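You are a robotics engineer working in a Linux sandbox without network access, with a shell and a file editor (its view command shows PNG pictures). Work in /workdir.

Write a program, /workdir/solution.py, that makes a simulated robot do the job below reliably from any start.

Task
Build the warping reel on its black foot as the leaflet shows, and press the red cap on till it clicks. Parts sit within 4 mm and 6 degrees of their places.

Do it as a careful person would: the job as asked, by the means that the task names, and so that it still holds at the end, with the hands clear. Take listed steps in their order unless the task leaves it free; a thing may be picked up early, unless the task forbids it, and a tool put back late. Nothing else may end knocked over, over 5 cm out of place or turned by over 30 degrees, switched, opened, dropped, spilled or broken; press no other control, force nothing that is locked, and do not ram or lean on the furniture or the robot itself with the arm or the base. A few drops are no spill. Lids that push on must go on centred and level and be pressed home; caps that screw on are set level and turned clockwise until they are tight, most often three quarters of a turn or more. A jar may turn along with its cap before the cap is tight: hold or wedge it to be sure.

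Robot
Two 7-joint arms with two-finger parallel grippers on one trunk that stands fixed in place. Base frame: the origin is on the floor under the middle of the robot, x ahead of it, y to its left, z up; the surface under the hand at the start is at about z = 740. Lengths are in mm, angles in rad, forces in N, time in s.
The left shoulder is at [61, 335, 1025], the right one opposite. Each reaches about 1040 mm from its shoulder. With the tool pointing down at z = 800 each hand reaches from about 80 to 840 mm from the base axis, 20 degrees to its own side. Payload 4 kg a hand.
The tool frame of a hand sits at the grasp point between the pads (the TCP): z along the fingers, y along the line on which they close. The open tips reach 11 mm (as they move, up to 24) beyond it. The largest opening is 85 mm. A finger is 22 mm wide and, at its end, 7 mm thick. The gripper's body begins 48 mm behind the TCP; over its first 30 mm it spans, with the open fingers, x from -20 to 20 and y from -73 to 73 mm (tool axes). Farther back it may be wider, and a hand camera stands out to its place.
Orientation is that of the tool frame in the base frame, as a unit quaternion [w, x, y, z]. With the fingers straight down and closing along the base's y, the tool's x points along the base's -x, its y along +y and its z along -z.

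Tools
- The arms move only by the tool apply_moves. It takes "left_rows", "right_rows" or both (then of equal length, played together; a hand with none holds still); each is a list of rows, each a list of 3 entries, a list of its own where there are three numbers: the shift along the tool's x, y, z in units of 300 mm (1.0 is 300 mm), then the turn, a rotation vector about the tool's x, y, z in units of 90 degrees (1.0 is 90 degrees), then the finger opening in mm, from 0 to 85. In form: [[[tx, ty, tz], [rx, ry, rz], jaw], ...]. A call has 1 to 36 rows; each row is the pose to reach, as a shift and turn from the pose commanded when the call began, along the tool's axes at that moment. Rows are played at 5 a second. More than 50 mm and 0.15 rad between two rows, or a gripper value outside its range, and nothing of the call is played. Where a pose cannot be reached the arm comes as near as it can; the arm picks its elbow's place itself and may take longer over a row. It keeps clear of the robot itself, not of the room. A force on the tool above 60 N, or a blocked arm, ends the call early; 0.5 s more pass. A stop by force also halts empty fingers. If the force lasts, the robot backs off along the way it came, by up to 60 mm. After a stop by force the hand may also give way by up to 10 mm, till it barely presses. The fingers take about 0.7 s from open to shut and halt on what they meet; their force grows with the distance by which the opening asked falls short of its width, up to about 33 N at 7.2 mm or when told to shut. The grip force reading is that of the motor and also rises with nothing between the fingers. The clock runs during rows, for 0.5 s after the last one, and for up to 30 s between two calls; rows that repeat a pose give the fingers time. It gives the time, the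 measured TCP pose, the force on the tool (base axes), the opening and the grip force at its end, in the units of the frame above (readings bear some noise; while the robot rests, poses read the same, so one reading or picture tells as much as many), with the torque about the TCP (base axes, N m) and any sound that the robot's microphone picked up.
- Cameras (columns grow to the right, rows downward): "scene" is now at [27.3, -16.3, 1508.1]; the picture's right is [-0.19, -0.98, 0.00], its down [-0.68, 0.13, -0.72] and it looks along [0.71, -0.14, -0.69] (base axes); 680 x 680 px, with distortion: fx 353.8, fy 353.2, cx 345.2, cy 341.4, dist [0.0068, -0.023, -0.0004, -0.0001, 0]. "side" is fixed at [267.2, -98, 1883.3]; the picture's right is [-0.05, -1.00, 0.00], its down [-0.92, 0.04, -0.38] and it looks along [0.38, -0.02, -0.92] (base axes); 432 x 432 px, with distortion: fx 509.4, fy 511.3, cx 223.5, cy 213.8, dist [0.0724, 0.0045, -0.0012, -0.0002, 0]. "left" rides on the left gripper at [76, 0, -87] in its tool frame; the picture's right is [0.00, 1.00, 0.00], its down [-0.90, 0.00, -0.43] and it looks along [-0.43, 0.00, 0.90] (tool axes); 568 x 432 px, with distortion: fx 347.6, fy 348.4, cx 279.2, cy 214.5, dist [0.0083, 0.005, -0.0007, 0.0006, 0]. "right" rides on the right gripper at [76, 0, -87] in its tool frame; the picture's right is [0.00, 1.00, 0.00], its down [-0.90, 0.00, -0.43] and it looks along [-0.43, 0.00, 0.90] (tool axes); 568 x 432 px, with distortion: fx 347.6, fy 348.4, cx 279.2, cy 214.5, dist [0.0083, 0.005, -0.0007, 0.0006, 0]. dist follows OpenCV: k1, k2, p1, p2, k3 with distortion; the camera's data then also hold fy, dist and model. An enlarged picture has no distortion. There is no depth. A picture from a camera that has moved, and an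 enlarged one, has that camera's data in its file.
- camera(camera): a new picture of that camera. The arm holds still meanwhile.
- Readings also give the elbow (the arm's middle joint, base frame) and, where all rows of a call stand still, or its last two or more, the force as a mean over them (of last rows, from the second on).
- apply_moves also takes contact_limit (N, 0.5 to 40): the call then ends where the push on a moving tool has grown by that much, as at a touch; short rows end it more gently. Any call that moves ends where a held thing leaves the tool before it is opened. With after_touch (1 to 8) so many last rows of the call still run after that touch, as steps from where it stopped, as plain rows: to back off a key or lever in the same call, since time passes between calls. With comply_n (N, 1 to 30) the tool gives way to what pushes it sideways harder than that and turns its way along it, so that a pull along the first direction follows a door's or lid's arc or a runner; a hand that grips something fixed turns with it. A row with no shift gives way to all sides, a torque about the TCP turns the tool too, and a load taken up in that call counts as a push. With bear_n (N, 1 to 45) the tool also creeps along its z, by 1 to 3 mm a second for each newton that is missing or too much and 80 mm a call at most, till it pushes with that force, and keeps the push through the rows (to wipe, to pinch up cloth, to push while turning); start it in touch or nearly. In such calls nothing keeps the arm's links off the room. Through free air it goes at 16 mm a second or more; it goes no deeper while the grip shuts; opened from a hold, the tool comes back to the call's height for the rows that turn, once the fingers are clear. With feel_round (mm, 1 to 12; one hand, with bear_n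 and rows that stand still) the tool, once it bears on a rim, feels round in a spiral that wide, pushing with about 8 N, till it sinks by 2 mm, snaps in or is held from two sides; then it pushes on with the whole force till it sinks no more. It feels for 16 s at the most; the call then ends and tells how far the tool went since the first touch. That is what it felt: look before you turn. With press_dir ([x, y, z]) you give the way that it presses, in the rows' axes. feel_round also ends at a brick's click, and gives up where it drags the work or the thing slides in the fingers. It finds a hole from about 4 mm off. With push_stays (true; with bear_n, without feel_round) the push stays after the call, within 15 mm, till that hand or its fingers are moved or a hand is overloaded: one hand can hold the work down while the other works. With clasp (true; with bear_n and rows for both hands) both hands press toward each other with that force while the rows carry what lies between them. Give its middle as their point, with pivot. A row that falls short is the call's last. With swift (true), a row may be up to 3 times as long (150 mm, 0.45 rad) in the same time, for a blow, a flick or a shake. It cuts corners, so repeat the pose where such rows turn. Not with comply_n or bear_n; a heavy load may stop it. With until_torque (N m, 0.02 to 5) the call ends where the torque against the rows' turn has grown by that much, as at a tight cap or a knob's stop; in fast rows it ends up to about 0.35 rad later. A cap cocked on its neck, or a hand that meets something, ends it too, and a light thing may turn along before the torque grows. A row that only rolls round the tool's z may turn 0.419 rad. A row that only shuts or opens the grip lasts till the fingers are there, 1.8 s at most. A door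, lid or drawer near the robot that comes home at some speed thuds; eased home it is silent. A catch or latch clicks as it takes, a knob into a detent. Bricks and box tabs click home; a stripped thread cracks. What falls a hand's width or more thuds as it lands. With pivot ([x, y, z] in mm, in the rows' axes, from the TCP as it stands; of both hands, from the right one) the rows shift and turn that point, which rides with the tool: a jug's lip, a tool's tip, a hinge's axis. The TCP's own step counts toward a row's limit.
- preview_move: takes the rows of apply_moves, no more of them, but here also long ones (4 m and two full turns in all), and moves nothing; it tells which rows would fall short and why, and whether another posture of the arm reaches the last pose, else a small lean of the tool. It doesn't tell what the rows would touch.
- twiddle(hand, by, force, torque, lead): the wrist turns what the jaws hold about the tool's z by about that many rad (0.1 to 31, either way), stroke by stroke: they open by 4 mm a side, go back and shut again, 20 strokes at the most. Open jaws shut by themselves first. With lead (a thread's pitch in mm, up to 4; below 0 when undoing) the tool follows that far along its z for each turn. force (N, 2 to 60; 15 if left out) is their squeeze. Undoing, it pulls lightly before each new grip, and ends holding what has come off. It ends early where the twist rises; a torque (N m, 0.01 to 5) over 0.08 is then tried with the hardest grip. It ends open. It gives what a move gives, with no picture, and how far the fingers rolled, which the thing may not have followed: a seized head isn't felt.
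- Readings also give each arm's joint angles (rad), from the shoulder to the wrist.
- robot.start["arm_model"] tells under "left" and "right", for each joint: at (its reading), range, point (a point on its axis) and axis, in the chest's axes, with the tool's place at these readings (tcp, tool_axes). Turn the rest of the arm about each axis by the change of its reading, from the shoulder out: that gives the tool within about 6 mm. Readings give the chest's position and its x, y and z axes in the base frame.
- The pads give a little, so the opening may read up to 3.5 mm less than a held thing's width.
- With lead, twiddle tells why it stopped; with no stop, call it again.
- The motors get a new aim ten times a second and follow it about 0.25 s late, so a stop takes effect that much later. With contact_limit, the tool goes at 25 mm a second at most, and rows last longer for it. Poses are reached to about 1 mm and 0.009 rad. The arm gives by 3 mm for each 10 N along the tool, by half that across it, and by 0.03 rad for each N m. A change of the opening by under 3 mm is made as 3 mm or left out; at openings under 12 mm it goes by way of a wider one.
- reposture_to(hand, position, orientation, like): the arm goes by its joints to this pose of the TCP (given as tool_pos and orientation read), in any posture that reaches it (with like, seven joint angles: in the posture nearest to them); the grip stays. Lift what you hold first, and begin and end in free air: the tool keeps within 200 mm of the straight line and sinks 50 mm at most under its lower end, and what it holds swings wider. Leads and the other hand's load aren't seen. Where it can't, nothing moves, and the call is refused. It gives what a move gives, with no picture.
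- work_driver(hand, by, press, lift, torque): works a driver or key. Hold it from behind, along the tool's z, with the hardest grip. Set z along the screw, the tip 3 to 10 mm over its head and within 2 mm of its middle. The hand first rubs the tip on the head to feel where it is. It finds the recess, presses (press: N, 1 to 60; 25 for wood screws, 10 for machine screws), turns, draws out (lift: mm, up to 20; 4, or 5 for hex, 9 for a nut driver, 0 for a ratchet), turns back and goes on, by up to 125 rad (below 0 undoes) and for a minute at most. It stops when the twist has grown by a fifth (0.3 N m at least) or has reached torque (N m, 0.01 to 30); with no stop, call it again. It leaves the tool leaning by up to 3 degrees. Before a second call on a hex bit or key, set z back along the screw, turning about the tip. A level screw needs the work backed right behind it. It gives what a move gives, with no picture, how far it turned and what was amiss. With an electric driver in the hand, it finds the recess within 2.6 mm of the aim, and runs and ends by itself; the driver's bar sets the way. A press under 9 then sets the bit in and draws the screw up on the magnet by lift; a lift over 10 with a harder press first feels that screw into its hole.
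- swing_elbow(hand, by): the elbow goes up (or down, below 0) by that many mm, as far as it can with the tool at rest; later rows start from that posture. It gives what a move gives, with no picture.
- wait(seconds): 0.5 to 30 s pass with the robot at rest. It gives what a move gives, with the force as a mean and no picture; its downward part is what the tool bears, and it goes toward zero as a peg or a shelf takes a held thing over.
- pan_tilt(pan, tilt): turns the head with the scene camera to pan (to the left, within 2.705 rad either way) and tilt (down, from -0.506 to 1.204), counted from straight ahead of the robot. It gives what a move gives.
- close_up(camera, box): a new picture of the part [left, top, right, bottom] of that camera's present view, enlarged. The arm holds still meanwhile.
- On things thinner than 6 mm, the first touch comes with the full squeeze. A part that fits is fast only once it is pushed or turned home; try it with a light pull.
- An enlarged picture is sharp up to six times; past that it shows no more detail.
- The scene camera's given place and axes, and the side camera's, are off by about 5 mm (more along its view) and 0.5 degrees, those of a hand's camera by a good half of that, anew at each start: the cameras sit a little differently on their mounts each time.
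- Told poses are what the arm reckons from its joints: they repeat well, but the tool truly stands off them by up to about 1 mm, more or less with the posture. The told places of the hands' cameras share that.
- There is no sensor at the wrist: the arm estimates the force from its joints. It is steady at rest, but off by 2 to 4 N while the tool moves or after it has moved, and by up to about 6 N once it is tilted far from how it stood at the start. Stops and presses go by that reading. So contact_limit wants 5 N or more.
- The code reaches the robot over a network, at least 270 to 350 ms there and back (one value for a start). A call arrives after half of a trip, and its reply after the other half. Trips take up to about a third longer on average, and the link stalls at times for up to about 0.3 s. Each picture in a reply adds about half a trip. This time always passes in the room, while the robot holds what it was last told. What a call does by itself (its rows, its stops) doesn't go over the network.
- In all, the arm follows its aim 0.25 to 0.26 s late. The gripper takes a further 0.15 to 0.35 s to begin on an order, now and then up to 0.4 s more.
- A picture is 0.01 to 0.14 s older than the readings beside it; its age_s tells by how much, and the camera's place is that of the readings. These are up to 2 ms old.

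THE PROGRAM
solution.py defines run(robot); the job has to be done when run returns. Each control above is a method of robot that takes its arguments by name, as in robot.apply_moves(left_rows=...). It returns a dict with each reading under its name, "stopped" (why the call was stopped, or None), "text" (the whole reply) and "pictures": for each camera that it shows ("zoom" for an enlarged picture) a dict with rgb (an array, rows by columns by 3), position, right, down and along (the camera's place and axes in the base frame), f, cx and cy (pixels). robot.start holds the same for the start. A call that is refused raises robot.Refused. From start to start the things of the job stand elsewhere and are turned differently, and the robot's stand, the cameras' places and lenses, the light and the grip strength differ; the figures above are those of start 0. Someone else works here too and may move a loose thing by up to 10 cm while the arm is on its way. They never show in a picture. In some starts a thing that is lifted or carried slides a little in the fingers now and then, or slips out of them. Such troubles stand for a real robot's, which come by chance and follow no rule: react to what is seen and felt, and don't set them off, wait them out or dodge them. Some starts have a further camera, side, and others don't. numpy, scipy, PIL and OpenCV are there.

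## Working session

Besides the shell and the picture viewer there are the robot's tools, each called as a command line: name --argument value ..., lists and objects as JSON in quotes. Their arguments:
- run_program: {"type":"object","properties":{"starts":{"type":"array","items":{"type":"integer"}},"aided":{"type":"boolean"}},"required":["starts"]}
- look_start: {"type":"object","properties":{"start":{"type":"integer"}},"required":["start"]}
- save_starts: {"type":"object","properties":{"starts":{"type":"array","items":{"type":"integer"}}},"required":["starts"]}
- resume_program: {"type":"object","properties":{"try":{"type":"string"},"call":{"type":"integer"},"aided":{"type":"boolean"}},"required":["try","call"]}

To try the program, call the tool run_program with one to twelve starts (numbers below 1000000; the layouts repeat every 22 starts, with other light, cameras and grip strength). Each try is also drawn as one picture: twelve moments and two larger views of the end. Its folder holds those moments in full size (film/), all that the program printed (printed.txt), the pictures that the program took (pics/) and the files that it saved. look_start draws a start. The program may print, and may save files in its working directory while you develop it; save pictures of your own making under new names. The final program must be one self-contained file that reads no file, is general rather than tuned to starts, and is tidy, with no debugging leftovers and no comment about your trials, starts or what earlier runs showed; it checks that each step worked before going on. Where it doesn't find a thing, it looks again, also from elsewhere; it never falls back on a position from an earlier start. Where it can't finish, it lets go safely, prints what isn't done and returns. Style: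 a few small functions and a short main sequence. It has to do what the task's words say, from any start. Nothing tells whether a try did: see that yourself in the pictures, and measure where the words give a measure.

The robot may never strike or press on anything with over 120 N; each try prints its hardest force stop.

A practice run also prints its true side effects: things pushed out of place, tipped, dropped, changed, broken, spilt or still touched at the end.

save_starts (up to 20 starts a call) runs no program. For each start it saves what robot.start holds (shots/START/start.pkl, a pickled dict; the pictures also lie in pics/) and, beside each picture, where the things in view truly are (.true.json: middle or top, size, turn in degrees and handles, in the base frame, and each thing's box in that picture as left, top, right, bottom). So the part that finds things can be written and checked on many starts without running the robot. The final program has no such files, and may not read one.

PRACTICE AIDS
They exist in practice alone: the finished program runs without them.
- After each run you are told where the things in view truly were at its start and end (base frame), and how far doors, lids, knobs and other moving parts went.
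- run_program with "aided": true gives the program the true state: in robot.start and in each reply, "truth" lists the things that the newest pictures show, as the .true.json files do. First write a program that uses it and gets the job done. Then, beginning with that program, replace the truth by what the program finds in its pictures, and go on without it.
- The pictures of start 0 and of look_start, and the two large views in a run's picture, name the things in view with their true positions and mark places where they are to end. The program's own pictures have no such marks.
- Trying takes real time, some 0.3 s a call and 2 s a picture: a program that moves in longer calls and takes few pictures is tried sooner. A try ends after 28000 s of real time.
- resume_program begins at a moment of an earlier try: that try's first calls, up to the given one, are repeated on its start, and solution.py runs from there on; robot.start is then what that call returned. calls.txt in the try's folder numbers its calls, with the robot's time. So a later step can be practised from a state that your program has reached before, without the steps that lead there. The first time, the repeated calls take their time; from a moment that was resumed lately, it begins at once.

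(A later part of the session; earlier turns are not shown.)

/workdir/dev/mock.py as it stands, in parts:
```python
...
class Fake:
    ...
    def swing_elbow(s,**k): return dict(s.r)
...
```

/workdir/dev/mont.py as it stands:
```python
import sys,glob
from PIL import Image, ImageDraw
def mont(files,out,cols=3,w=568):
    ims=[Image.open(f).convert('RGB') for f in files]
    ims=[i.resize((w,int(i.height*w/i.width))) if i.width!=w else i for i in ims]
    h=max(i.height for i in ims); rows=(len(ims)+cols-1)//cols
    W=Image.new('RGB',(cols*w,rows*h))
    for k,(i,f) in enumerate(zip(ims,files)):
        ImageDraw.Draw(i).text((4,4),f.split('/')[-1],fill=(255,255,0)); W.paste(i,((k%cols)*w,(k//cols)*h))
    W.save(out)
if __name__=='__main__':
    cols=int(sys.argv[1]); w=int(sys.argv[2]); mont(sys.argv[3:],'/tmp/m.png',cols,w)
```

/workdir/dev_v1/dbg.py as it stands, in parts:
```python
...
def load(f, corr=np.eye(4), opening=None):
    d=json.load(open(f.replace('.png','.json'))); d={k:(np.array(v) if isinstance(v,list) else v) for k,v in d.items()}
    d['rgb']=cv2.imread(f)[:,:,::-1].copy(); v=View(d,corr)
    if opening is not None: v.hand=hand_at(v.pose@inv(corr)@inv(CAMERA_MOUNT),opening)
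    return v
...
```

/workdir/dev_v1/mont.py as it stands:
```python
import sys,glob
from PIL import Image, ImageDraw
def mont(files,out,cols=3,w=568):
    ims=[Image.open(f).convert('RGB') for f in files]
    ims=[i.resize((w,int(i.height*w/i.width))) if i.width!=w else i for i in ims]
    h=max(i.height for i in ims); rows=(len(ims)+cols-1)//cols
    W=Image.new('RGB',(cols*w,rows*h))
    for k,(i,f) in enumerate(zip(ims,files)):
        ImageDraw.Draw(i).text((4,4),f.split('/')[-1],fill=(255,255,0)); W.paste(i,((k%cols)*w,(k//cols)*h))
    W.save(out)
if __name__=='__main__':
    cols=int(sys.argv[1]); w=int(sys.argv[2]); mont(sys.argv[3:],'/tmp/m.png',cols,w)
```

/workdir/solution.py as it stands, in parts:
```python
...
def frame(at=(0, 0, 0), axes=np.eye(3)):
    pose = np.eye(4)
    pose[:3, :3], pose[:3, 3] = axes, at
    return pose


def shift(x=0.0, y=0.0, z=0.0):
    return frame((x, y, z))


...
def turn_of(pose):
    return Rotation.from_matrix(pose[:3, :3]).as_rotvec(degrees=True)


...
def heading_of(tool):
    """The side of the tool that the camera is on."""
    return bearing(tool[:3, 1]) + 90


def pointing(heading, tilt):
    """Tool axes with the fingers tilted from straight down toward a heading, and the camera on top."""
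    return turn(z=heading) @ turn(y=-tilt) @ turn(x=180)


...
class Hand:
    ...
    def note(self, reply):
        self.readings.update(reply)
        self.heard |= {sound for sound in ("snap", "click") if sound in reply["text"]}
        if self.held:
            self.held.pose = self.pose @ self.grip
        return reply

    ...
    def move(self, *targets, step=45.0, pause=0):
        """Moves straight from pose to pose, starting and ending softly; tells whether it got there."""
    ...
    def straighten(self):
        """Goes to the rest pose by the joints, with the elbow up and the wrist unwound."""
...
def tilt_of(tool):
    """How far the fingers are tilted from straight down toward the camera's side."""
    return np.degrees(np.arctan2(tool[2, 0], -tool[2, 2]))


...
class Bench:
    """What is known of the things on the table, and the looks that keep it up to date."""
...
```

```bash
cd /workdir; cut -c1-200 runs/011_start1/printed.txt | head -150; grep -v "take\|put\|cpu [0-9.]*$" /tmp/mock.txt; grep built /tmp/mock.txt
```

```text
[26s #6] fixtures foot [615.0, -41.1, 740.0] yaw 0.0 lean [-0.0, -0.0] x [756.7, -93.1, 740.0] yaw -1.9 lean [0.0, -0.0]
[26s #7]    fit follow_reel foot [615.2, -41.2, 740.0] yaw 0.0 lean [-0.0, -0.0] True 0.66
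[26s #7] scan 1 cross arm 
[26s #7]       cross arm [599.7, 152.6, 755.0] yaw 5.2 lean [0.0, -0.0] False 0.82
[26s #7]       cross arm [594.9, 208.3, 755.0] yaw 5.2 lean [-0.0, 0.0] DOWN False 0.88
[26s #7]       cross arm [590.2, 264.1, 755.0] yaw 5.2 lean [0.0, 0.0] False 0.81
[26s #7]       cross arm [585.4, 320.1, 755.0] yaw 5.2 lean [-0.0, 0.0] DOWN False 0.85
[26s #7]    CPU scan 2.0
[26s #7] scan 1 bearing ring 
[26s #7]       bearing ring [504.4, -389.3, 751.0] yaw -0.0 lean [0.0, -0.0] False 0.84
[26s #7] scan 1 cap 
[26s #7]       cap [561.1, -329.2, 751.0] yaw 0.0 lean [0.0, 0.0] False 0.74
[26s #7] scan 1 stave 
[26s #7]       stave [619.8, -339.9, 823.9] yaw -3.8 lean [-0.1, -0.3] False 0.66
[26s #7]       stave [623.8, -280.4, 824.1] yaw -3.8 lean [0.1, -0.6] False 0.65
[26s #7]       stave [677.7, -343.8, 824.0] yaw -3.8 lean [0.2, -0.4] False 0.67
[26s #7]       stave [681.7, -284.1, 824.0] yaw -3.8 lean [-0.1, -0.6] False 0.64
[26s #7]       rack [611.7, -309.7, 740.0] yaw -3.8 lean [0.0, -0.0] False 0.84
[37s #9]    fit calibrate foot [620.1, -53.4, 745.0] yaw 0.0 lean [-0.0, -0.0] True 0.72
[45s #11]    fit calibrate foot [622.3, -51.8, 742.1] yaw -0.0 lean [0.0, -0.0] True 0.69
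[51s #13]    fit calibrate foot [622.0, -53.7, 745.9] yaw -0.0 lean [-0.0, -0.0] True 0.82
[56s #15]    fit calibrate foot [619.6, -52.7, 743.9] yaw 0.0 lean [-0.0, -0.0] True 0.74
[56s #15] calib left [-0.65  1.22  6.07] [-0.3   0.04 -0.48] foot [620.2, -51.8, 740.0] yaw 0.0 lean [0.0, 0.0]
[72s #19]    fit calibrate foot [622.2, -48.7, 746.2] yaw -0.0 lean [0.0, -0.0] True 0.67
[78s #21]    fit calibrate foot [621.7, -48.5, 745.7] yaw 0.0 lean [-0.0, 0.0] True 0.74
[83s #23]    fit calibrate foot [623.4, -48.0, 746.8] yaw 0.0 lean [-0.0, 0.0] True 0.81
[89s #24] TROUBLE the right hand was held up on its way
[89s #24] calib right [0. 0. 0.] [0. 0. 0.] foot [623.4, -48.1, 740.0] yaw 0.0 lean [0.0, 0.0]
[90s #25] SAVED 0 built
the right hand was held up on its way
[108s #29] fixtures foot [615.0, -41.0, 740.0] yaw 0.0 lean [-0.0, -0.0] x [756.7, -93.1, 740.0] yaw -1.9 lean [0.0, -0.0]
[108s #30]    fit follow_reel foot [615.1, -41.3, 740.0] yaw 0.0 lean [-0.0, -0.0] True 0.64
[108s #30] scan 1 cross arm 
[108s #30]       cross arm [599.7, 152.6, 755.0] yaw 5.2 lean [0.0, -0.0] False 0.81
[108s #30]       cross arm [594.9, 208.4, 755.0] yaw 5.2 lean [-0.0, 0.0] DOWN False 0.88
[108s #30]       cross arm [590.2, 264.1, 755.0] yaw 5.2 lean [0.0, -0.0] False 0.81
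[108s #30]       cross arm [585.5, 320.1, 755.0] yaw 5.2 lean [-0.0, 0.0] DOWN False 0.85
[108s #30]    CPU scan 6.7
[108s #30]    CPU find_rack 2.4
[108s #30] scan 1 bearing ring 
[108s #30]       bearing ring [504.4, -389.6, 751.0] yaw -0.0 lean [0.0, -0.0] False 0.82
[108s #30] scan 1 cap 
[108s #30]       cap [561.0, -329.1, 751.0] yaw 0.0 lean [0.0, 0.0] False 0.75
[108s #30] scan 1 stave 
[108s #30]       stave [619.9, -339.8, 823.9] yaw -3.7 lean [-0.0, -0.4] False 0.68
[108s #30]       stave [623.7, -280.4, 824.0] yaw -3.7 lean [-0.0, -0.5] False 0.65
[108s #30]       stave [677.6, -343.9, 823.9] yaw -3.7 lean [0.2, -0.4] False 0.66
[108s #30]       stave [681.6, -284.3, 824.1] yaw -3.7 lean [-0.0, -0.6] False 0.66
[108s #30]       rack [611.8, -309.7, 740.0] yaw -3.7 lean [0.0, -0.0] False 0.84
[125s #32]    fit calibrate foot [619.7, -52.1, 739.7] yaw -0.0 lean [-0.0, 0.0] True 0.72
[133s #34]    fit calibrate foot [621.5, -51.5, 739.6] yaw 0.0 lean [-0.0, -0.0] True 0.7
[138s #36]    fit calibrate foot [620.2, -51.3, 740.5] yaw -0.0 lean [0.0, -0.0] True 0.83
[143s #38]    fit calibrate foot [620.3, -51.9, 741.0] yaw 0.0 lean [-0.0, -0.0] True 0.73
[143s #38] calib left [-0.68  1.63  6.39] [-0.28  0.02 -0.6 ] foot [620.2, -51.5, 740.0] yaw 0.0 lean [0.0, 0.0]
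[159s #42]    fit calibrate foot [622.3, -48.8, 746.6] yaw -0.0 lean [0.0, 0.0] True 0.67
[170s #45]    fit calibrate foot [622.0, -48.6, 745.2] yaw 0.0 lean [0.0, -0.0] True 0.75
[175s #47]    fit calibrate foot [623.7, -47.9, 747.0] yaw 0.0 lean [-0.0, 0.0] True 0.81
[182s #49]    fit calibrate foot [620.7, -48.8, 746.1] yaw 0.0 lean [0.0, -0.0] True 0.77
[182s #49] calib right [-0.4   0.93  7.3 ] [-0.33 -0.05 -0.01] foot [621.4, -48.4, 740.0] yaw 0.0 lean [0.0, 0.0]
[184s #50] SAVED 0 built
[192s #54]    fit inspect rack [621.0, -318.9, 740.0] yaw -3.8 lean [0.0, -0.0] True 0.79
[192s #54] scan 2 bearing ring sure
[192s #54]       bearing ring [515.4, -401.3, 746.7] yaw 0.8 lean [-1.0, -9.2] True 0.93
[192s #54]    CPU scan 1.5
[192s #54] TAKE bearing ring [515.4, -401.3, 746.7] yaw 0.8 lean [-1.0, -9.2] at [510.0, -397.8, 764.6] head -51 tilt 49
[202s #56]    fit take bearing ring [515.9, -402.6, 747.7] yaw 1.0 lean [-0.9, -9.2] True 0.95
[214s #63] took right 53.1 at [510.3, -398.7, 811.0] head -51 tilt 49 [-0.241, 0.988, -0.813, 2.314, 1.929, 1.445, -2.978]
[222s #66] held bearing ring [569.8, -68.2, 960.7] yaw 75.1 lean [1.1, -0.3] moved [1.2 1.6 0.7] [ 0.1  0.9 -0. ] 0.93
[222s #66]    fit follow_reel foot [622.1, -48.0, 740.0] yaw 0.0 lean [0.0, 0.0] True 0.63
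[222s #66]    fit measure_seat x [622.5, -47.6, 740.0] yaw -0.0 lean [-0.0, -0.0] True 0.57
[222s #66] seat [622.5 -47.6 770. ] at [561.2, -73.0, 977.5] head 23 tilt 55 [-0.141, 0.52, -0.904, 2.211, 2.323, 0.648, -2.246]
[228s #69] over: off [  0.    0.2 183.9]
[243s #74] lowered: True off [-0.1  0.   0.8] [3.3, -0.3, 2.4]
[246s #77]    seated bearing ring [622.3, -48.0, 769.6] yaw 75.0 lean [0.1, 0.2] 0.91
[248s #78] SAVED 1 built
[268s #84]    fit inspect rack [621.0, -318.9, 740.0] yaw -3.8 lean [0.0, -0.0] False 0.0
[268s #84] scan 2 cross arm sure
[268s #84]       cross arm [604.0, 142.8, 753.2] yaw 5.2 lean [0.3, -0.3] True 0.82
[268s #84]       cross arm [599.1, 198.1, 753.4] yaw 5.3 lean [-0.1, -1.6] DOWN True 0.87
[268s #84]       cross arm [593.6, 254.0, 753.9] yaw 5.3 lean [0.3, -1.2] True 0.83
[268s #84]       cross arm [588.7, 309.6, 754.2] yaw 5.3 lean [-0.3, 1.4] DOWN True 0.84
[268s #84]    CPU scan 16.0
[268s #84] TAKE cross arm [604.0, 142.8, 753.2] yaw 5.2 lean [0.3, -0.3] at [551.4, 137.9, 771.6] head 5 tilt 35
[286s #86]    fit take cross arm [604.5, 142.4, 752.9] yaw 5.3 lean [0.3, -0.3] True 0.85
[301s #95] took left 26.1 at [551.3, 137.3, 816.4] head 6 tilt 35 [1.035, 0.728, 0.639, 2.1, 0.272, -0.059, -0.998]
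[308s #98] held cross arm [651.6, -36.4, 964.4] yaw -64.2 lean [0.1, -0.7] moved [-0.2 -1.9 -2. ] [0.7 0.6 0.6] 0.88
[308s #98]    fit follow_reel foot [621.0, -51.7, 740.0] yaw 0.0 lean [-0.0, 0.0] True 0.77
[308s #98]    fit measure_seat x [620.9, -51.6, 740.0] yaw 0.0 lean [-0.0, 0.0] True 0.63
[308s #98] seat [620.9 -51.6 783. ] at [629.1, 13.4, 984.3] head -64 tilt 35 [-0.304, 1.009, -1.384, 1.417, 0.929, 0.883, 0.113]
[314s #101] over: off [  0.   -0.  176.4]
[329s #106] lowered: True off [-0.1 -0.6 -0.5] [0.5, -1.3, 4.6]
[333s #109]    seated cross arm [621.2, -51.9, 780.8] yaw -66.8 lean [-0.3, -0.2] 0.78
[335s #110] SAVED 2 built
[335s #110] TAKE cross arm [599.1, 198.1, 753.4] yaw 5.3 lean [-0.1, -1.6] DOWN at [546.3, 193.7, 771.8] head 5 tilt 35
[342s #112]    fit take cross arm [600.9, 197.4, 753.4] yaw 5.3 lean [-0.2, -1.6] DOWN True 0.91
[353s #118] took left 26.1 at [548.3, 192.4, 817.0] head 5 tilt 35 [0.028, 0.707, -0.572, 2.175, 1.963, 0.653, -2.335]
[360s #121] held cross arm [612.3, -23.8, 964.7] yaw 24.3 lean [-1.3, 0.4] DOWN moved [ 0.5 -0.1 -1.1] [0.4 1.7 0.7] 0.91
[360s #121]    fit follow_reel foot [621.7, -50.5, 740.0] yaw -0.0 lean [0.0, 0.0] True 0.72
[360s #121]    fit measure_seat x [621.8, -50.6, 740.0] yaw -0.0 lean [-0.0, -0.0] True 0.65
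[360s #121] seat [621.8 -50.6 783. ] at [564.0, -44.6, 984.4] head 24 tilt 35 [0.59, 0.787, -0.665, 1.223, 1.093, 1.384, -1.803]
[369s #127] over: off [  0.2   0.4 175.9]
[384s #132] lowered: True off [ 0.7 -0.  -0.9] [-1.0, 1.3, 1.7]
[388s #135]    seated cross arm [622.3, -51.1, 781.6] yaw 23.1 lean [1.4, 0.2] DOWN 0.8
[390s #136] SAVED 3 built
[405s #142]    fit inspect rack [620.5, -318.7, 740.0] yaw -3.8 lean [0.0, -0.0] True 0.75
[405s #142] scan 2 stave sure
[405s #142]       stave [628.9, -348.7, 823.4] yaw -3.8 lean [-0.1, -0.1] True 0.66
[405s #142]       stave [632.7, -288.9, 823.1] yaw -3.8 lean [0.1, -0.2] True 0.62
[405s #142]       stave [686.7, -352.9, 822.7] yaw -3.8 lean [0.1, 0.1] True 0.72
[405s #142]       stave [690.3, -293.3, 822.9] yaw -3.8 lean [0.3, 0.3] True 0.68
[405s #142]       rack [620.5, -318.7, 740.0] yaw -3.8 lean [0.0, -0.0] False 0.76
[405s #142] TAKE stave [632.7, -288.9, 823.1] yaw -3.8 lean [0.1, -0.2] at [630.0, -289.5, 872.4] head 9 tilt 28
[408s #144]    fit take stave [632.7, -288.8, 822.9] yaw -3.8 lean [0.2, 0.1] True 0.72
[421s #150] took right 17.5 at [630.3, -288.9, 917.8] head 9 tilt 28 [-0.105, 0.487, -0.206, 1.808, 0.136, 0.377, -0.01]
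[425s #153] held stave [644.7, -159.9, 885.5] yaw 0.2 lean [-0.1, 0.0] moved [0.1 1.  0.9] [-0.3 -0.1 -0. ] 0.71
[425s #153]    fit follow_reel foot [622.0, -48.3, 740.0] yaw -0.0 lean [0.0, 0.0] True 0.79
[425s #153]    fit measure_seat x [666.9, -153.8, 782.8] yaw -67.0 lean [0.0, 0.0] True 0.82
[425s #153] seat [ 666.9 -153.8  852. ] at [641.5, -161.9, 934.1] head 13 tilt 28 [0.229, 0.515, -0.098, 1.684, 0.183, 0.463, -0.218]
[430s #155] over: off [ 0.1 -0.2 25. ]
[434s #156] lowered: True off [ 0.7  0.1 -0.2] [0.0, -0.4, 0.9]
[437s #159]    seated stave [667.9, -154.1, 850.2] yaw 0.0 lean [0.4, -0.2] 0.69
[439s #160] SAVED 4 built
[439s #160] TAKE stave [690.3, -293.3, 822.9] yaw -3.8 lean [0.3, 0.3] at [687.8, -293.0, 872.2] head 0 tilt 28
[443s #162]    fit take stave [690.7, -292.7, 822.8] yaw -3.8 lean [0.2, 0.0] True 0.72
[460s #172] took right 18.2 at [688.2, -293.1, 918.1] head 0 tilt 28 [0.045, 0.581, -0.038, 1.62, 0.117, 0.457, -0.159]
[469s #175] held stave [556.5, 48.0, 885.6] yaw 30.3 lean [-0.1, -0.2] moved [ 0.3  1.2 -0. ] [-0.3 -0.1 -0. ] 0.66
[469s #175]    fit follow_reel foot [621.5, -48.0, 740.0] yaw -0.0 lean [0.0, 0.0] True 0.8
[469s #175]    fit measure_seat x [576.2, 57.9, 782.8] yaw 113.1 lean [0.0, -0.0] True 0.77
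[469s #175] seat [576.2  57.9 852. ] at [554.4, 45.1, 935.3] head 34 tilt 28 [0.548, 0.546, -0.164, 1.634, 0.237, 0.483, -0.251]
[475s #178] over: off [ 0.   0.4 25. ]
[479s #179] lowered: True off [-0.3  0.4 -0.5] [2.0, -0.8, 0.3]
[482s #182]    seated stave [576.0, 58.8, 850.4] yaw 30.0 lean [0.4, 0.1] 0.75
[484s #183] SAVED 5 built
[484s #183] TAKE stave [628.9, -348.7, 823.4] yaw -3.8 lean [-0.1, -0.1] at [626.0, -348.6, 872.7] head -3 tilt 28
[490s #185]    fit take stave [628.7, -348.9, 823.1] yaw -3.8 lean [0.2, 0.0] True 0.66
[504s #192] took right 18.2 at [625.8, -348.9, 917.4] head -3 tilt 28 [-0.031, 0.464, -0.003, 1.838, 0.044, 0.358, -0.058]
[511s #195] held stave [707.4, -10.3, 884.7] yaw 30.3 lean [-0.1, 0.3] moved [ 0.5  1.2 -0.5] [-0.5 -0.1 -0. ] 0.69
[511s #195]    fit follow_reel foot [621.3, -48.1, 740.0] yaw -0.0 lean [-0.0, 0.0] True 0.69
[511s #195]    fit measure_seat x [727.4, -2.9, 782.8] yaw 23.1 lean [-0.0, -0.0] True 0.78
[511s #195] seat [727.4  -2.9 852. ] at [704.6, -13.0, 934.9] head 31 tilt 28 [0.335, 0.759, -0.194, 1.229, 0.14, 0.679, 0.016]
[521s #201] over: off [-0.2  0.1 24.8]
[524s #202] lowered: True off [ 0.  -0.6 -1.3] [2.0, -0.9, 1.5]
[528s #205]    seated stave [730.5, -3.0, 854.0] yaw 30.0 lean [-0.1, -0.2] 0.3
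[528s #205] TROUBLE the stave is not on its seat
[530s #206] SAVED 5 built
the stave is not on its seat
[536s #208]    fit follow_reel foot [622.2, -48.5, 740.0] yaw 0.0 lean [-0.0, -0.0] True 0.64
[536s #208] scan 1 cross arm 
[536s #208]       cross arm [596.4, 257.0, 755.0] yaw 5.2 lean [0.0, 0.0] False 0.8
[536s #208]       cross arm [591.6, 313.0, 755.0] yaw 5.1 lean [-0.0, 0.0] DOWN False 0.85
start 0 foot [ 694. -137.] [4, 4, 1, 1] True
start 1 foot [621. -50.] [4, 4, 1, 1] True
start 2 foot [ 649. -177.] [4, 4, 1, 1] True
start 3 foot [695.  -2.] [4, 4, 1, 1] True
start 4 foot [668.  32.] [4, 4, 1, 1] True
start 5 foot [671. -93.] [4, 4, 1, 1] True
start 7 foot [634.  35.] [4, 4, 1, 1] True
start 8 foot [688.  30.] [4, 4, 1, 1] True
start 9 foot [673.  16.] [4, 4, 1, 1] True
start 11 foot [661.  52.] [4, 4, 1, 1] True
start 13 foot [635. -22.] [4, 4, 1, 1] True
start 14 foot [ 692. -118.] [4, 4, 1, 1] True
start 16 foot [ 581. -207.] [4, 4, 1, 1] True
there is no place from which to see the seat of the bearing ring
there is no place from which to see the seat of the bearing ring
start 17 foot [683. -86.] [4, 4, 1, 1] True
start 19 foot [686. -42.] [4, 4, 1, 1] True
   built 10 yaw -80 robot s 366 cpu 9
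   built 10 yaw -75 robot s 359 cpu 7
   built 10 yaw 95 robot s 356 cpu 6
   built 10 yaw -75 robot s 363 cpu 7
   built 10 yaw -70 robot s 360 cpu 8
   built 10 yaw -65 robot s 363 cpu 8
   built 10 yaw 105 robot s 374 cpu 18
   built 10 yaw -50 robot s 360 cpu 8
   built 10 yaw -55 robot s 358 cpu 8
   built 10 yaw -70 robot s 363 cpu 8
   built 10 yaw -75 robot s 365 cpu 12
   built 10 yaw -80 robot s 371 cpu 12
   built 0 yaw [] robot s 49 cpu 5
   built 10 yaw -60 robot s 358 cpu 8
   built 10 yaw 125 robot s 361 cpu 11
```

View /workdir/runs/011_start1/film.png

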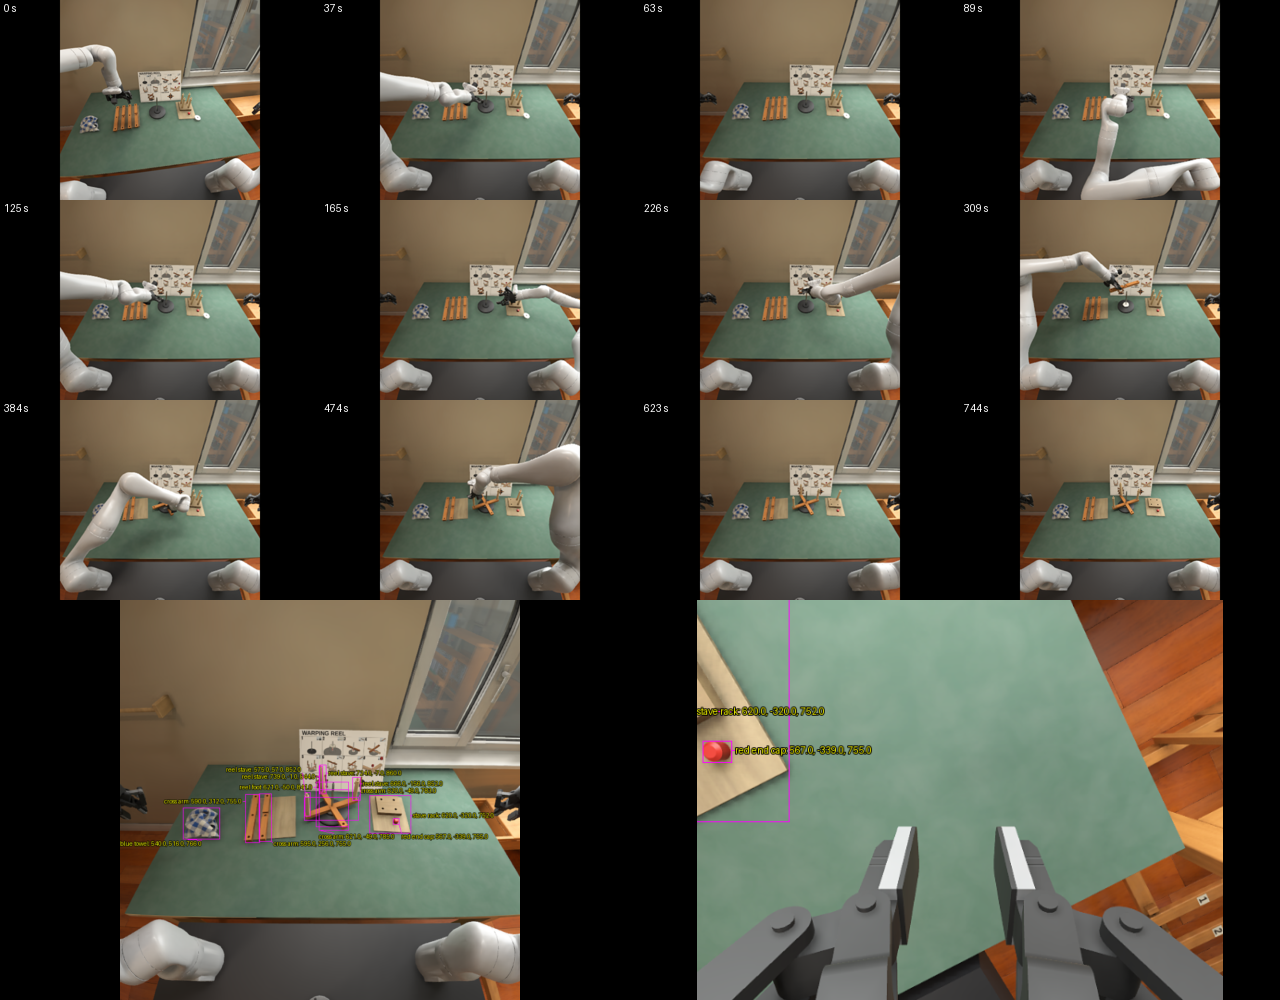

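```bash
cd /workdir; cut -c1-200 runs/011_start1/printed.txt | sed -n 150,200p; ls runs/011_start1/*.jpg | tail -22; python3 dev/mont.py 2 800 runs/011_start1/ov_195_seat.jpg runs/011_start1/ov_205_check_seated.jpg runs/011_start1/ov_182_check_seated.jpg runs/011_start1/ov_245_seat.jpg
```

```text
[536s #208]       cross arm [591.6, 313.0, 755.0] yaw 5.1 lean [-0.0, 0.0] DOWN False 0.85
[536s #208]    CPU scan 2.2
[536s #208] scan 1 bearing ring 
[536s #208] scan 1 cap 
[536s #208]       cap [566.7, -335.9, 751.0] yaw 0.0 lean [0.0, 0.0] False 0.73
[536s #208] scan 1 stave 
[536s #208]       stave [683.7, -350.7, 824.0] yaw -3.6 lean [0.2, -0.5] False 0.65
[536s #208]       stave [527.9, 280.7, 752.0] yaw 28.8 lean [61.5, 28.5] False 0.42
[536s #208]       rack [617.8, -316.5, 740.0] yaw -3.6 lean [0.0, -0.0] False 0.83
[536s #208]    CPU scan 2.7
[548s #212]    fit inspect rack [619.8, -318.8, 740.0] yaw -3.8 lean [0.0, -0.0] True 0.78
[548s #212] scan 2 stave sure
[548s #212]       stave [686.6, -353.2, 822.5] yaw -3.8 lean [0.0, 0.1] True 0.71
[548s #212]       stave [543.4, -342.5, 762.8] yaw 174.5 lean [-85.1, 4.7] True 0.52
[548s #212]       rack [619.8, -318.8, 740.0] yaw -3.8 lean [0.0, -0.0] False 0.77
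[548s #212]    CPU scan 18.4
[548s #212] TAKE stave [543.4, -342.5, 762.8] yaw 174.5 lean [-85.1, 4.7] at [506.6, -339.4, 782.6] head -5 tilt 29
[573s #214]    fit take stave [543.4, -342.5, 762.8] yaw 174.5 lean [-85.1, 4.7] False 0.06
[573s #214] TROUBLE the stave is not where it was
[573s #214] took right 30.4 at [505.7, -338.8, 825.3] head -5 tilt 30 [-0.002, 0.939, 0.075, 1.237, -0.073, 1.485, 0.01]
the stave is not where it was
[578s #216]    fit follow_reel foot [622.1, -48.7, 740.0] yaw 0.0 lean [-0.0, -0.0] True 0.63
[578s #216] scan 1 cross arm 
[578s #216]       cross arm [596.4, 256.9, 755.0] yaw 5.2 lean [0.0, 0.0] False 0.81
[578s #216]       cross arm [591.5, 313.1, 755.0] yaw 5.2 lean [-0.0, 0.0] DOWN False 0.85
[578s #216]    CPU scan 5.2
[578s #216]    CPU find_rack 2.1
[578s #216] scan 1 bearing ring 
[578s #216] scan 1 cap 
[578s #216]       cap [566.8, -336.0, 751.0] yaw 0.0 lean [0.0, 0.0] False 0.8
[578s #216] scan 1 stave 
[578s #216]       stave [683.6, -350.7, 823.9] yaw -3.7 lean [0.0, -0.5] False 0.68
[578s #216]       stave [593.6, -291.6, 752.0] yaw -79.1 lean [-4.8, 85.2] DOWN False 0.41
[578s #216]       rack [617.7, -316.4, 740.0] yaw -3.6 lean [0.0, -0.0] False 0.81
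[578s #216]    CPU scan 3.5
[596s #220]    fit inspect rack [619.9, -318.3, 740.0] yaw -3.6 lean [0.0, -0.0] True 0.8
[596s #220] scan 2 stave sure
[596s #220]       rack [619.9, -318.3, 740.0] yaw -3.6 lean [0.0, -0.0] False 0.77
[596s #220]    CPU scan 22.5
[626s #223]    fit follow_reel foot [622.1, -48.6, 740.0] yaw 0.0 lean [-0.0, -0.0] True 0.63
[626s #223] scan 1 cross arm 
[626s #223]       cross arm [596.4, 256.9, 755.0] yaw 5.2 lean [0.0, 0.0] False 0.8
[626s #223]       cross arm [591.5, 313.0, 755.0] yaw 5.2 lean [-0.0, 0.0] DOWN False 0.85
[626s #223]    CPU scan 3.7
[626s #223]    CPU find_rack 2.0
[626s #223] scan 1 bearing ring 
[626s #223] scan 1 cap 
[626s #223]       cap [566.7, -335.7, 751.0] yaw 0.0 lean [0.0, 0.0] False 0.73
[626s #223] scan 1 stave 
[626s #223]       stave [683.6, -350.6, 824.0] yaw -3.6 lean [0.1, -0.6] False 0.68
[626s #223]       stave [597.8, -292.4, 752.0] yaw -86.4 lean [-2.7, 87.3] DOWN False 0.42
runs/011_start1/ov_153_seat.jpg
runs/011_start1/ov_159_check_seated.jpg
runs/011_start1/ov_162_take.jpg
runs/011_start1/ov_175_seat.jpg
runs/011_start1/ov_182_check_seated.jpg
runs/011_start1/ov_185_take.jpg
runs/011_start1/ov_195_seat.jpg
runs/011_start1/ov_205_check_seated.jpg
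runs/011_start1/ov_208_scan.jpg
runs/011_start1/ov_212_scan.jpg
runs/011_start1/ov_214_take.jpg
runs/011_start1/ov_216_scan.jpg
runs/011_start1/ov_220_scan.jpg
runs/011_start1/ov_223_scan.jpg
runs/011_start1/ov_227_scan.jpg
runs/011_start1/ov_231_scan.jpg
runs/011_start1/ov_233_take.jpg
runs/011_start1/ov_242_seat.jpg
runs/011_start1/ov_245_seat.jpg
runs/011_start1/ov_248_seat.jpg
runs/011_start1/ov_251_seat.jpg
runs/011_start1/ov_254_seat.jpg
```

View /tmp/m.png

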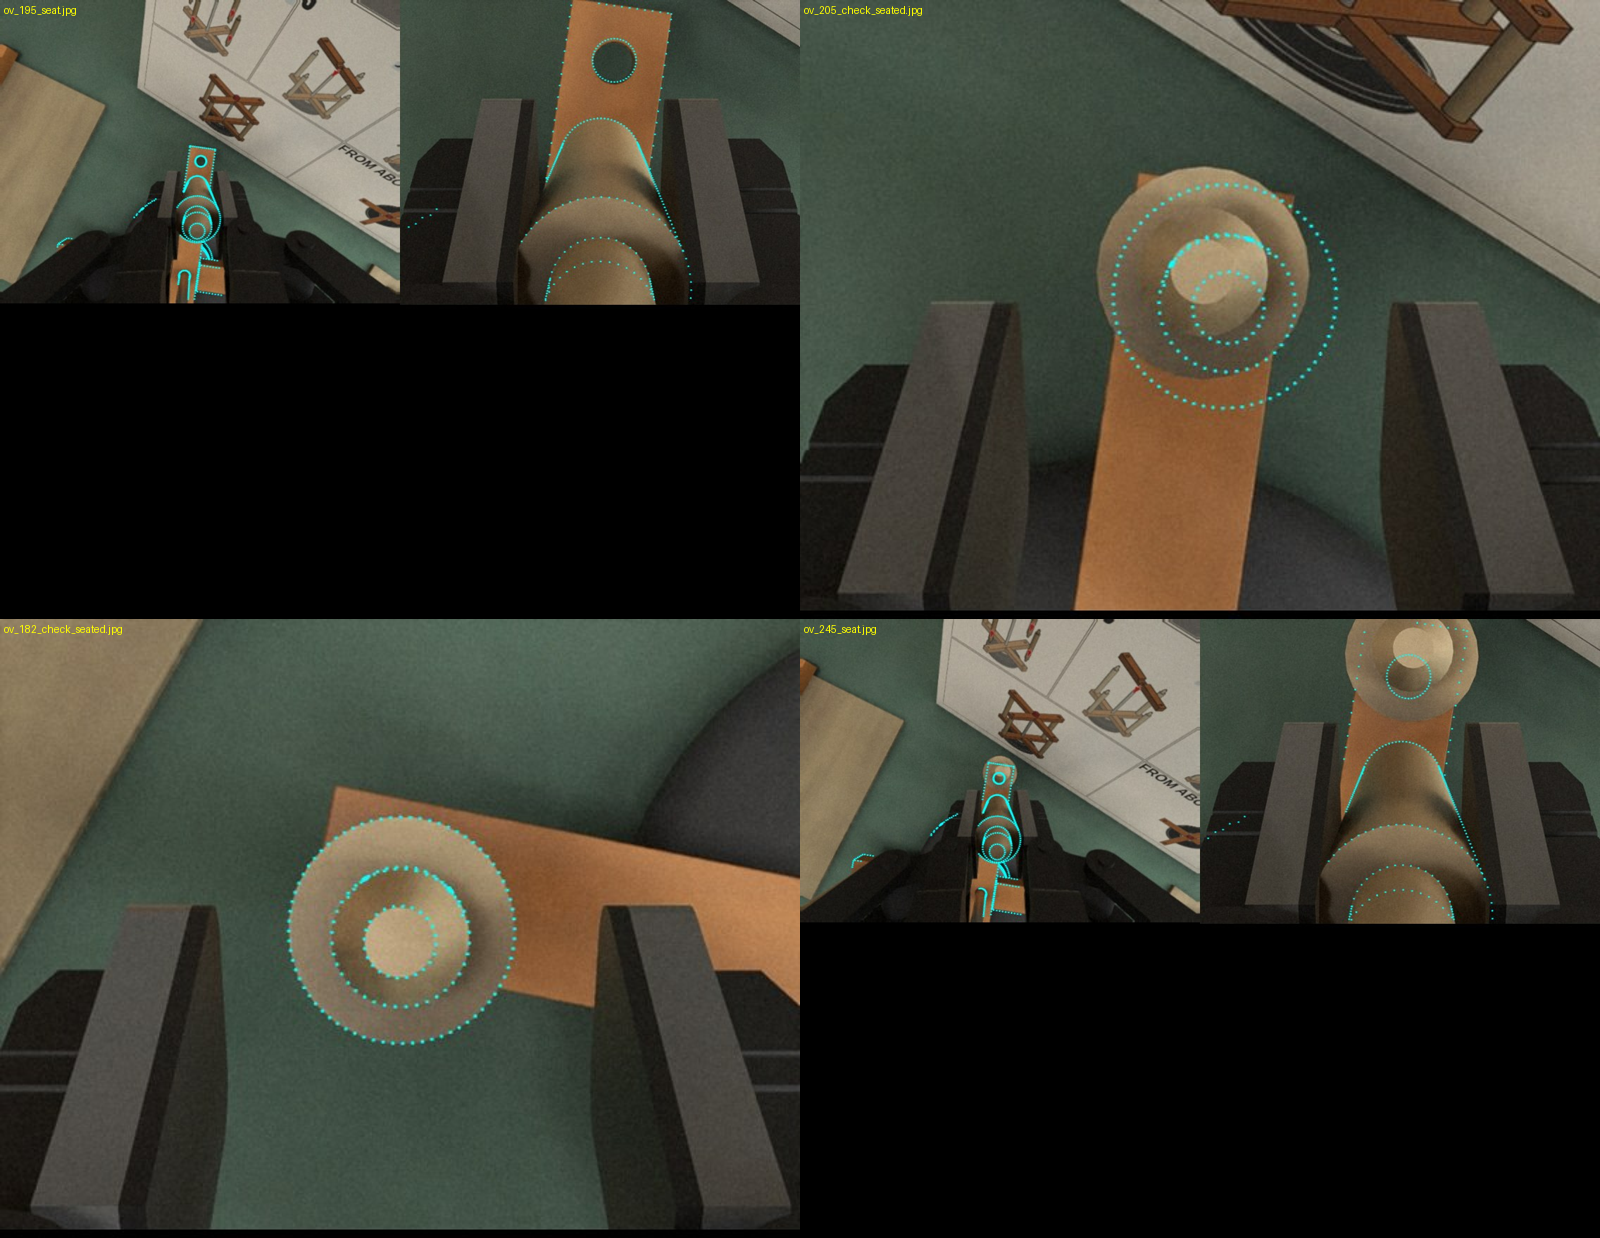

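```bash
cd /workdir; cp solution.py /tmp/sol_keep.py; cat dev/p[0-9]_*.py > solution.py; cat >> solution.py <<'E'

import pickle
def run(robot):
    log=[]
    class R:
        start=robot.start; Refused=robot.Refused
        def __getattr__(s,n):
            def g(**k):
                r=getattr(robot,n)(**k); log.append((n,k,{a:b for a,b in r.items() if a not in('pictures','truth')})); return r
            return g
    b=Bench(R()); h=b.left
    h.move(frame(h.rest[:3,3],h.aim[:3,:3])); h.straighten()
    def go(p,pre=False):
        if pre:
            way=inv(h.aim)@p
            r=robot.preview_move(left_rows=[[list(way[:3,3]/300),list(turn_of(way)/90),85.0]]); print({a:b for a,b in r.items() if a!='pictures'})
        ok=h.move(p); print(ok,np.round(p[:3,3]),round(heading_of(p)),round(tilt_of(p)),h.readings['left_joint angles'],h.readings['left_elbow'],h.readings['time'])
        if not ok: print(h.readings['text'][:500])
    P=lambda x,y,z,hd,t:shift(x,y,z)@pointing(hd,t)
    go(P(500,200,1030,-20,30),True); go(P(480,100,1020,-30,50)); go(P(520,-100,1020,10,58)); go(P(500,0,1050,-40,28)); go(P(550,150,1000,-85,58),True); go(h.rest)
    h.straighten()
    for p in (P(550,250,1000,0,10),P(550,250,950,0,35),P(550,250,950,0,58),P(600,50,1000,-60,35),P(560,-40,1000,20,35),P(550,250,950,0,35),P(550,250,950,-50,55),P(550,250,950,40,55),P(550,250,1000,0,10)): go(p)
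    h.note(h.robot.swing_elbow(hand='left',by=300)); print(h.readings['left_joint angles'],h.readings['left_elbow'],h.readings['time'])
    go(h.rest); h.straighten()
    pickle.dump((log,{k:v for k,v in robot.start.items() if k not in ('pictures','truth')}),open('log.pkl','wb'))
E
```

```text
(no output)
```

run_program --starts '[12]' --aided true

```text
start 12: the program ran to its end; ended at 80 s after 22 calls; force stops 0; side effects: none; picture: runs/012_start12/film.png
truly, at the start (base frame, mm): reel foot middle [545.0, -25.0, 841.0], turned 126.0 degrees; cross arm middle [608.0, 156.0, 755.0], turned 1.0 degrees; cross arm middle [607.0, 212.0, 755.0], turned 1.0 degrees; cross arm middle [606.0, 268.0, 755.0], turned 1.0 degrees; cross arm middle [604.0, 324.0, 755.0], turned 1.0 degrees; reel stave middle [603.0, -282.0, 824.0], turned -88.0 degrees; reel stave middle [605.0, -342.0, 824.0], turned -88.0 degrees; reel stave middle [661.0, -279.0, 824.0], turned -88.0 degrees; reel stave middle [663.0, -339.0, 824.0], turned -88.0 degrees; white bearing ring middle [642.0, -400.0, 748.0], turned -129.0 degrees; red end cap middle [635.0, -214.0, 751.0], turned 163.0 degrees; stave rack middle [594.0, -312.0, 752.0], turned -88.0 degrees; arm board middle [606.0, 240.0, 743.0], turned -89.0 degrees; warping reel leaflet middle [855.0, -129.0, 873.0], turned -92.0 degrees
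truly, at the end (base frame, mm): reel foot middle [545.0, -25.0, 841.0], turned 126.0 degrees; cross arm middle [608.0, 156.0, 755.0], turned 1.0 degrees; cross arm middle [607.0, 212.0, 755.0], turned 1.0 degrees; cross arm middle [606.0, 268.0, 755.0], turned 1.0 degrees; cross arm middle [604.0, 324.0, 755.0], turned 1.0 degrees; reel stave middle [603.0, -282.0, 824.0], turned -88.0 degrees; reel stave middle [605.0, -342.0, 824.0], turned -88.0 degrees; reel stave middle [661.0, -279.0, 824.0], turned -88.0 degrees; reel stave middle [663.0, -339.0, 824.0], turned -88.0 degrees; white bearing ring middle [642.0, -400.0, 748.0], turned -129.0 degrees; red end cap middle [635.0, -214.0, 751.0], turned 163.0 degrees; stave rack middle [594.0, -312.0, 752.0], turned -88.0 degrees; blue towel middle [540.0, 516.0, 766.0], its own corners [[484.0, 430.0, 749.0], [517.0, 485.0, 741.0], [575.0, 600.0, 741.0], [480.0, 480.0, 754.0]], 16% lying open; warping reel leaflet middle [855.0, -129.0, 873.0], turned -92.0 degrees
tre': [855.0, -129.0, 873.0], 'size': [420.0, 193.0, 265.0], 'yaw': -92.0, 'tilt': 0, 'foot_top_z': [740.0, 1005.0]}]}
False [ 550.  150. 1000.] -85 58 [-0.401, 1.754, -2.524, 1.824, -1.573, -1.662, 3.06] [434.9, 506.9, 951.8] 30.3
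time: 30.3
left_tool_pos: [537.2, 109.2, 1014.7]
left_orientation: [0.264, 0.736, -0.528, 0.33]
left_ft_force: [-2.1, -0.4, 0.2]
left_moment: [0.0, -0.2, 0.35]
left_gripper_width: 85.0
left_grasp_force: 0.0
left_joint angles: [-0.401, 1.754, -2.524, 1.824, -1.573, -1.662, 3.06]
left_elbow: [434.9, 506.9, 951.8]
left hand out of reach, approached as far as the arm can: row 8 (row 8: joint 7 at its end (1 is at the shoulder); short by 17.0 mm and 0.105 rad)
right_tool_pos: [567.3, -384.9, 996.2]
r
True [ 400.  560. 1030.] 30 15 [-1.475, 1.038, -2.056, 1.831, -1.998, -1.703, 2.086] [78.9, 689.0, 1242.9] 35.4
True [ 550.  250. 1000.] 0 10 [-0.007, 0.386, -0.267, 1.564, 0.164, 1.042, -0.305] [217.2, 337.0, 1415.0] 49.1
True [550. 250. 950.] 0 35 [0.267, 0.258, 0.024, 2.124, 0.686, 0.218, -0.881] [165.0, 307.2, 1431.9] 51.0
True [550. 250. 950.] 0 58 [1.183, 0.632, 1.213, 2.512, 0.398, -0.728, -0.833] [164.0, 99.1, 1361.0] 53.5
True [ 600.   50. 1000.] -60 35 [0.77, 0.55, 0.777, 1.604, 2.063, -0.991, -1.669] [225.2, 180.0, 1381.0] 57.3
False [ 560.  -40. 1000.] 20 35 [1.463, 1.375, 2.091, 1.52, 1.721, -1.482, -3.063] [120.1, -80.0, 1101.1] 61.2
time: 61.2
left_tool_pos: [569.0, -21.5, 997.7]
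left_orientation: [-0.014, 0.953, 0.035, 0.301]
left_ft_force: [-2.5, -0.2, 2.4]
left_moment: [-0.03, -0.21, 0.14]
left_gripper_width: 85.0
left_grasp_force: 0.0
left_joint angles: [1.463, 1.375, 2.091, 1.52, 1.721, -1.482, -3.063]
left_elbow: [120.1, -80.0, 1101.1]
left hand out of reach, approached as far as the arm can: row 12 (row 12: joint 7 at its end (1 is at the shoulder); short by 5.0 mm and 0.07 rad)
right_tool_pos: [567.3, -384.7, 996.2]
True [550. 250. 950.] 0 35 [1.157, 1.223, 2.012, 2.152, 1.56, -1.445, -2.035] [233.0, -28.1, 1162.1] 64.1
True [550. 250. 950.] -50 55 [0.515, 0.88, 1.358, 2.176, 1.433, -1.77, -0.709] [351.0, 177.0, 1288.1] 67.2
True [550. 250. 950.] 40 55 [1.4, 0.75, 1.08, 2.065, 0.71, 0.401, -1.902] [117.9, 44.9, 1329.0] 71.9
True [ 550.  250. 1000.] 0 10 [0.185, 0.363, 0.009, 1.578, 0.033, 1.028, -0.19] [207.9, 307.9, 1417.9] 75.4
[0.185, 0.363, 0.009, 1.578, 0.033, 1.026, -0.19] [207.9, 307.9, 1417.9] 76.5
True [ 400.  560. 1030.] 30 15 [-0.326, 0.093, 0.323, 1.857, -0.079, 0.942, 0.155] [96.8, 349.1, 1444.0] 80.0
```

```bash
cd /workdir; cut -c1-900 runs/012_start12/printed.txt | head -12; python3 - <<'E'
import pickle
log,st=pickle.load(open('runs/012_start12/log.pkl','rb'))
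for n,k,r in log: print(n,len(k.get('left_rows',[])),r['time'],r['left_joint angles'],r['left_elbow'], [x for x in r if x not in st])
E
```

```text
{'stopped': None, 'text': 'every row is in reach', 'every row is in reach': '', 'truth': [{'name': 'reel foot', 'centre': [545.0, -25.0, 841.0], 'size': [156.0, 156.0, 202.0], 'yaw': 126.0, 'tilt': 0, 'foot_top_z': [740.0, 942.0]}, {'name': 'cross arm', 'centre': [608.0, 156.0, 755.0], 'size': [260.0, 26.0, 18.0], 'yaw': 1.0, 'tilt': 0, 'foot_top_z': [746.0, 764.0]}, {'name': 'cross arm', 'centre': [607.0, 212.0, 755.0], 'size': [260.0, 26.0, 18.0], 'yaw': 1.0, 'tilt': 180, 'foot_top_z': [746.0, 764.0]}, {'name': 'cross arm', 'centre': [606.0, 268.0, 755.0], 'size': [260.0, 26.0, 18.0], 'yaw': 1.0, 'tilt': 0, 'foot_top_z': [746.0, 764.0]}, {'name': 'cross arm', 'centre': [604.0, 324.0, 755.0], 'size': [260.0, 26.0, 18.0], 'yaw': 1.0, 'tilt': 180, 'foot_top_z': [746.0, 764.0]}, {'name': 'reel stave', 'centre': [603.0, -282.0, 824.0], 'size': [18.0, 18.0, 152.0], 'yaw': -88.0, 'tilt': 0, '
True [ 500.  200. 1030.] -20 30 [-0.127, 0.08, -0.41, 1.977, -0.009, 0.565, 0.084] [90.0, 340.0, 1443.9] 18.0
True [ 480.  100. 1020.] -30 50 [-0.12, 0.087, -0.628, 2.299, -0.194, -0.103, 0.244] [92.0, 340.0, 1444.1] 19.8
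True [ 520. -100. 1020.] 10 58 [1.145, 0.654, -0.033, 1.501, -1.943, -1.117, 1.134] [171.0, 99.1, 1359.1] 23.1
True [ 500.    0. 1050.] -40 28 [-0.079, 0.428, -1.011, 1.637, -2.571, -0.82, 2.742] [229.1, 352.0, 1410.0] 26.6
{'stopped': None, 'text': 'left hand would fall short: row 1 (row 1: joint 7 at its end (1 is at the shoulder); short by 46.0 mm and 0.262 rad; another posture of the arm reaches the last pose)', 'left hand would fall short': 'row 1 (row 1: joint 7 at its end (1 is at the shoulder); short by 46.0 mm and 0.262 rad; another posture of the arm reaches the last pose)', 'truth': [{'name': 'reel foot', 'centre': [545.0, -25.0, 841.0], 'size': [156.0, 156.0, 202.0], 'yaw': 126.0, 'tilt': 0, 'foot_top_z': [740.0, 942.0]}, {'name': 'cross arm', 'centre': [608.0, 156.0, 755.0], 'size': [260.0, 26.0, 18.0], 'yaw': 1.0, 'tilt': 0, 'foot_top_z': [746.0, 764.0]}, {'name': 'cross arm', 'centre': [607.0, 212.0, 755.0], 'size': [260.0, 26.0, 18.0], 'yaw': 1.0, 'tilt': 180, 'foot_top_z': [746.0, 764.0]}, {'name': 'cross arm', 'centre': [606.0, 268.0, 755.0], 'size': [260.0, 26.0, 18.0], 'yaw': 1.0, 'tilt'
False [ 550.  150. 1000.] -85 58 [-0.401, 1.754, -2.524, 1.824, -1.573, -1.662, 3.06] [434.9, 506.9, 951.8] 30.3
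time: 30.3
left_tool_pos: [537.2, 109.2, 1014.7]
left_orientation: [0.264, 0.736, -0.528, 0.33]
left_ft_force: [-2.1, -0.4, 0.2]
left_moment: [0.0, -0.2, 0.35]
apply_moves 16 4.6 [-1.424, 0.717, -1.524, 1.573, 0.716, 1.538, 3.026] [88.9, 601.0, 1346.0] ["left joints allow a turn about the tool's z of"]
reposture_to 0 14.0 [-0.613, 0.091, 0.002, 1.854, -0.026, 0.937, 0.108] [88.0, 355.9, 1443.9] []
apply_moves 14 18.0 [-0.127, 0.08, -0.41, 1.977, -0.009, 0.565, 0.084] [90.0, 340.0, 1443.9] ["left joints allow a turn about the tool's z of"]
apply_moves 5 19.8 [-0.12, 0.087, -0.628, 2.299, -0.194, -0.103, 0.244] [92.0, 340.0, 1444.1] ["left joints allow a turn about the tool's z of"]
apply_moves 8 23.1 [1.145, 0.654, -0.033, 1.501, -1.943, -1.117, 1.134] [171.0, 99.1, 1359.1] ["left joints allow a turn about the tool's z of"]
apply_moves 12 26.6 [-0.079, 0.428, -1.011, 1.637, -2.571, -0.82, 2.742] [229.1, 352.0, 1410.0] ["left joints allow a turn about the tool's z of"]
apply_moves 11 30.3 [-0.401, 1.754, -2.524, 1.824, -1.573, -1.662, 3.06] [434.9, 506.9, 951.8] ['left hand out of reach, approached as far as the arm can', "left joints allow a turn about the tool's z of"]
apply_moves 21 35.4 [-1.475, 1.038, -2.056, 1.831, -1.998, -1.703, 2.086] [78.9, 689.0, 1242.9] ["left joints allow a turn about the tool's z of"]
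reposture_to 0 45.6 [-0.695, 0.096, -0.086, 1.85, -0.023, 0.939, 0.099] [87.0, 359.0, 1443.9] []
apply_moves 13 49.1 [-0.007, 0.386, -0.267, 1.564, 0.164, 1.042, -0.305] [217.2, 337.0, 1415.0] ["left joints allow a turn about the tool's z of"]
apply_moves 5 51.0 [0.267, 0.258, 0.024, 2.124, 0.686, 0.218, -0.881] [165.0, 307.2, 1431.9] ["left joints allow a turn about the tool's z of"]
apply_moves 5 53.5 [1.183, 0.632, 1.213, 2.512, 0.398, -0.728, -0.833] [164.0, 99.1, 1361.0] ["left joints allow a turn about the tool's z of"]
apply_moves 13 57.3 [0.77, 0.55, 0.777, 1.604, 2.063, -0.991, -1.669] [225.2, 180.0, 1381.0] ["left joints allow a turn about the tool's z of"]
apply_moves 16 61.2 [1.463, 1.375, 2.091, 1.52, 1.721, -1.482, -3.063] [120.1, -80.0, 1101.1] ['left hand out of reach, approached as far as the arm can', "left joints allow a turn about the tool's z of"]
apply_moves 10 64.1 [1.157, 1.223, 2.012, 2.152, 1.56, -1.445, -2.035] [233.0, -28.1, 1162.1] ["left joints allow a turn about the tool's z of"]
apply_moves 11 67.2 [0.515, 0.88, 1.358, 2.176, 1.433, -1.77, -0.709] [351.0, 177.0, 1288.1] ["left joints allow a turn about the tool's z of"]
apply_moves 18 71.9 [1.4, 0.75, 1.08, 2.065, 0.71, 0.401, -1.902] [117.9, 44.9, 1329.0] ["left joints allow a turn about the tool's z of"]
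apply_moves 12 75.4 [0.185, 0.363, 0.009, 1.578, 0.033, 1.028, -0.19] [207.9, 307.9, 1417.9] ["left joints allow a turn about the tool's z of"]
swing_elbow 0 76.5 [0.185, 0.363, 0.009, 1.578, 0.033, 1.026, -0.19] [207.9, 307.9, 1417.9] ['left hand out of reach, approached as far as the arm can']
apply_moves 13 80.0 [-0.326, 0.093, 0.323, 1.857, -0.079, 0.942, 0.155] [96.8, 349.1, 1444.0] ["left joints allow a turn about the tool's z of"]
```

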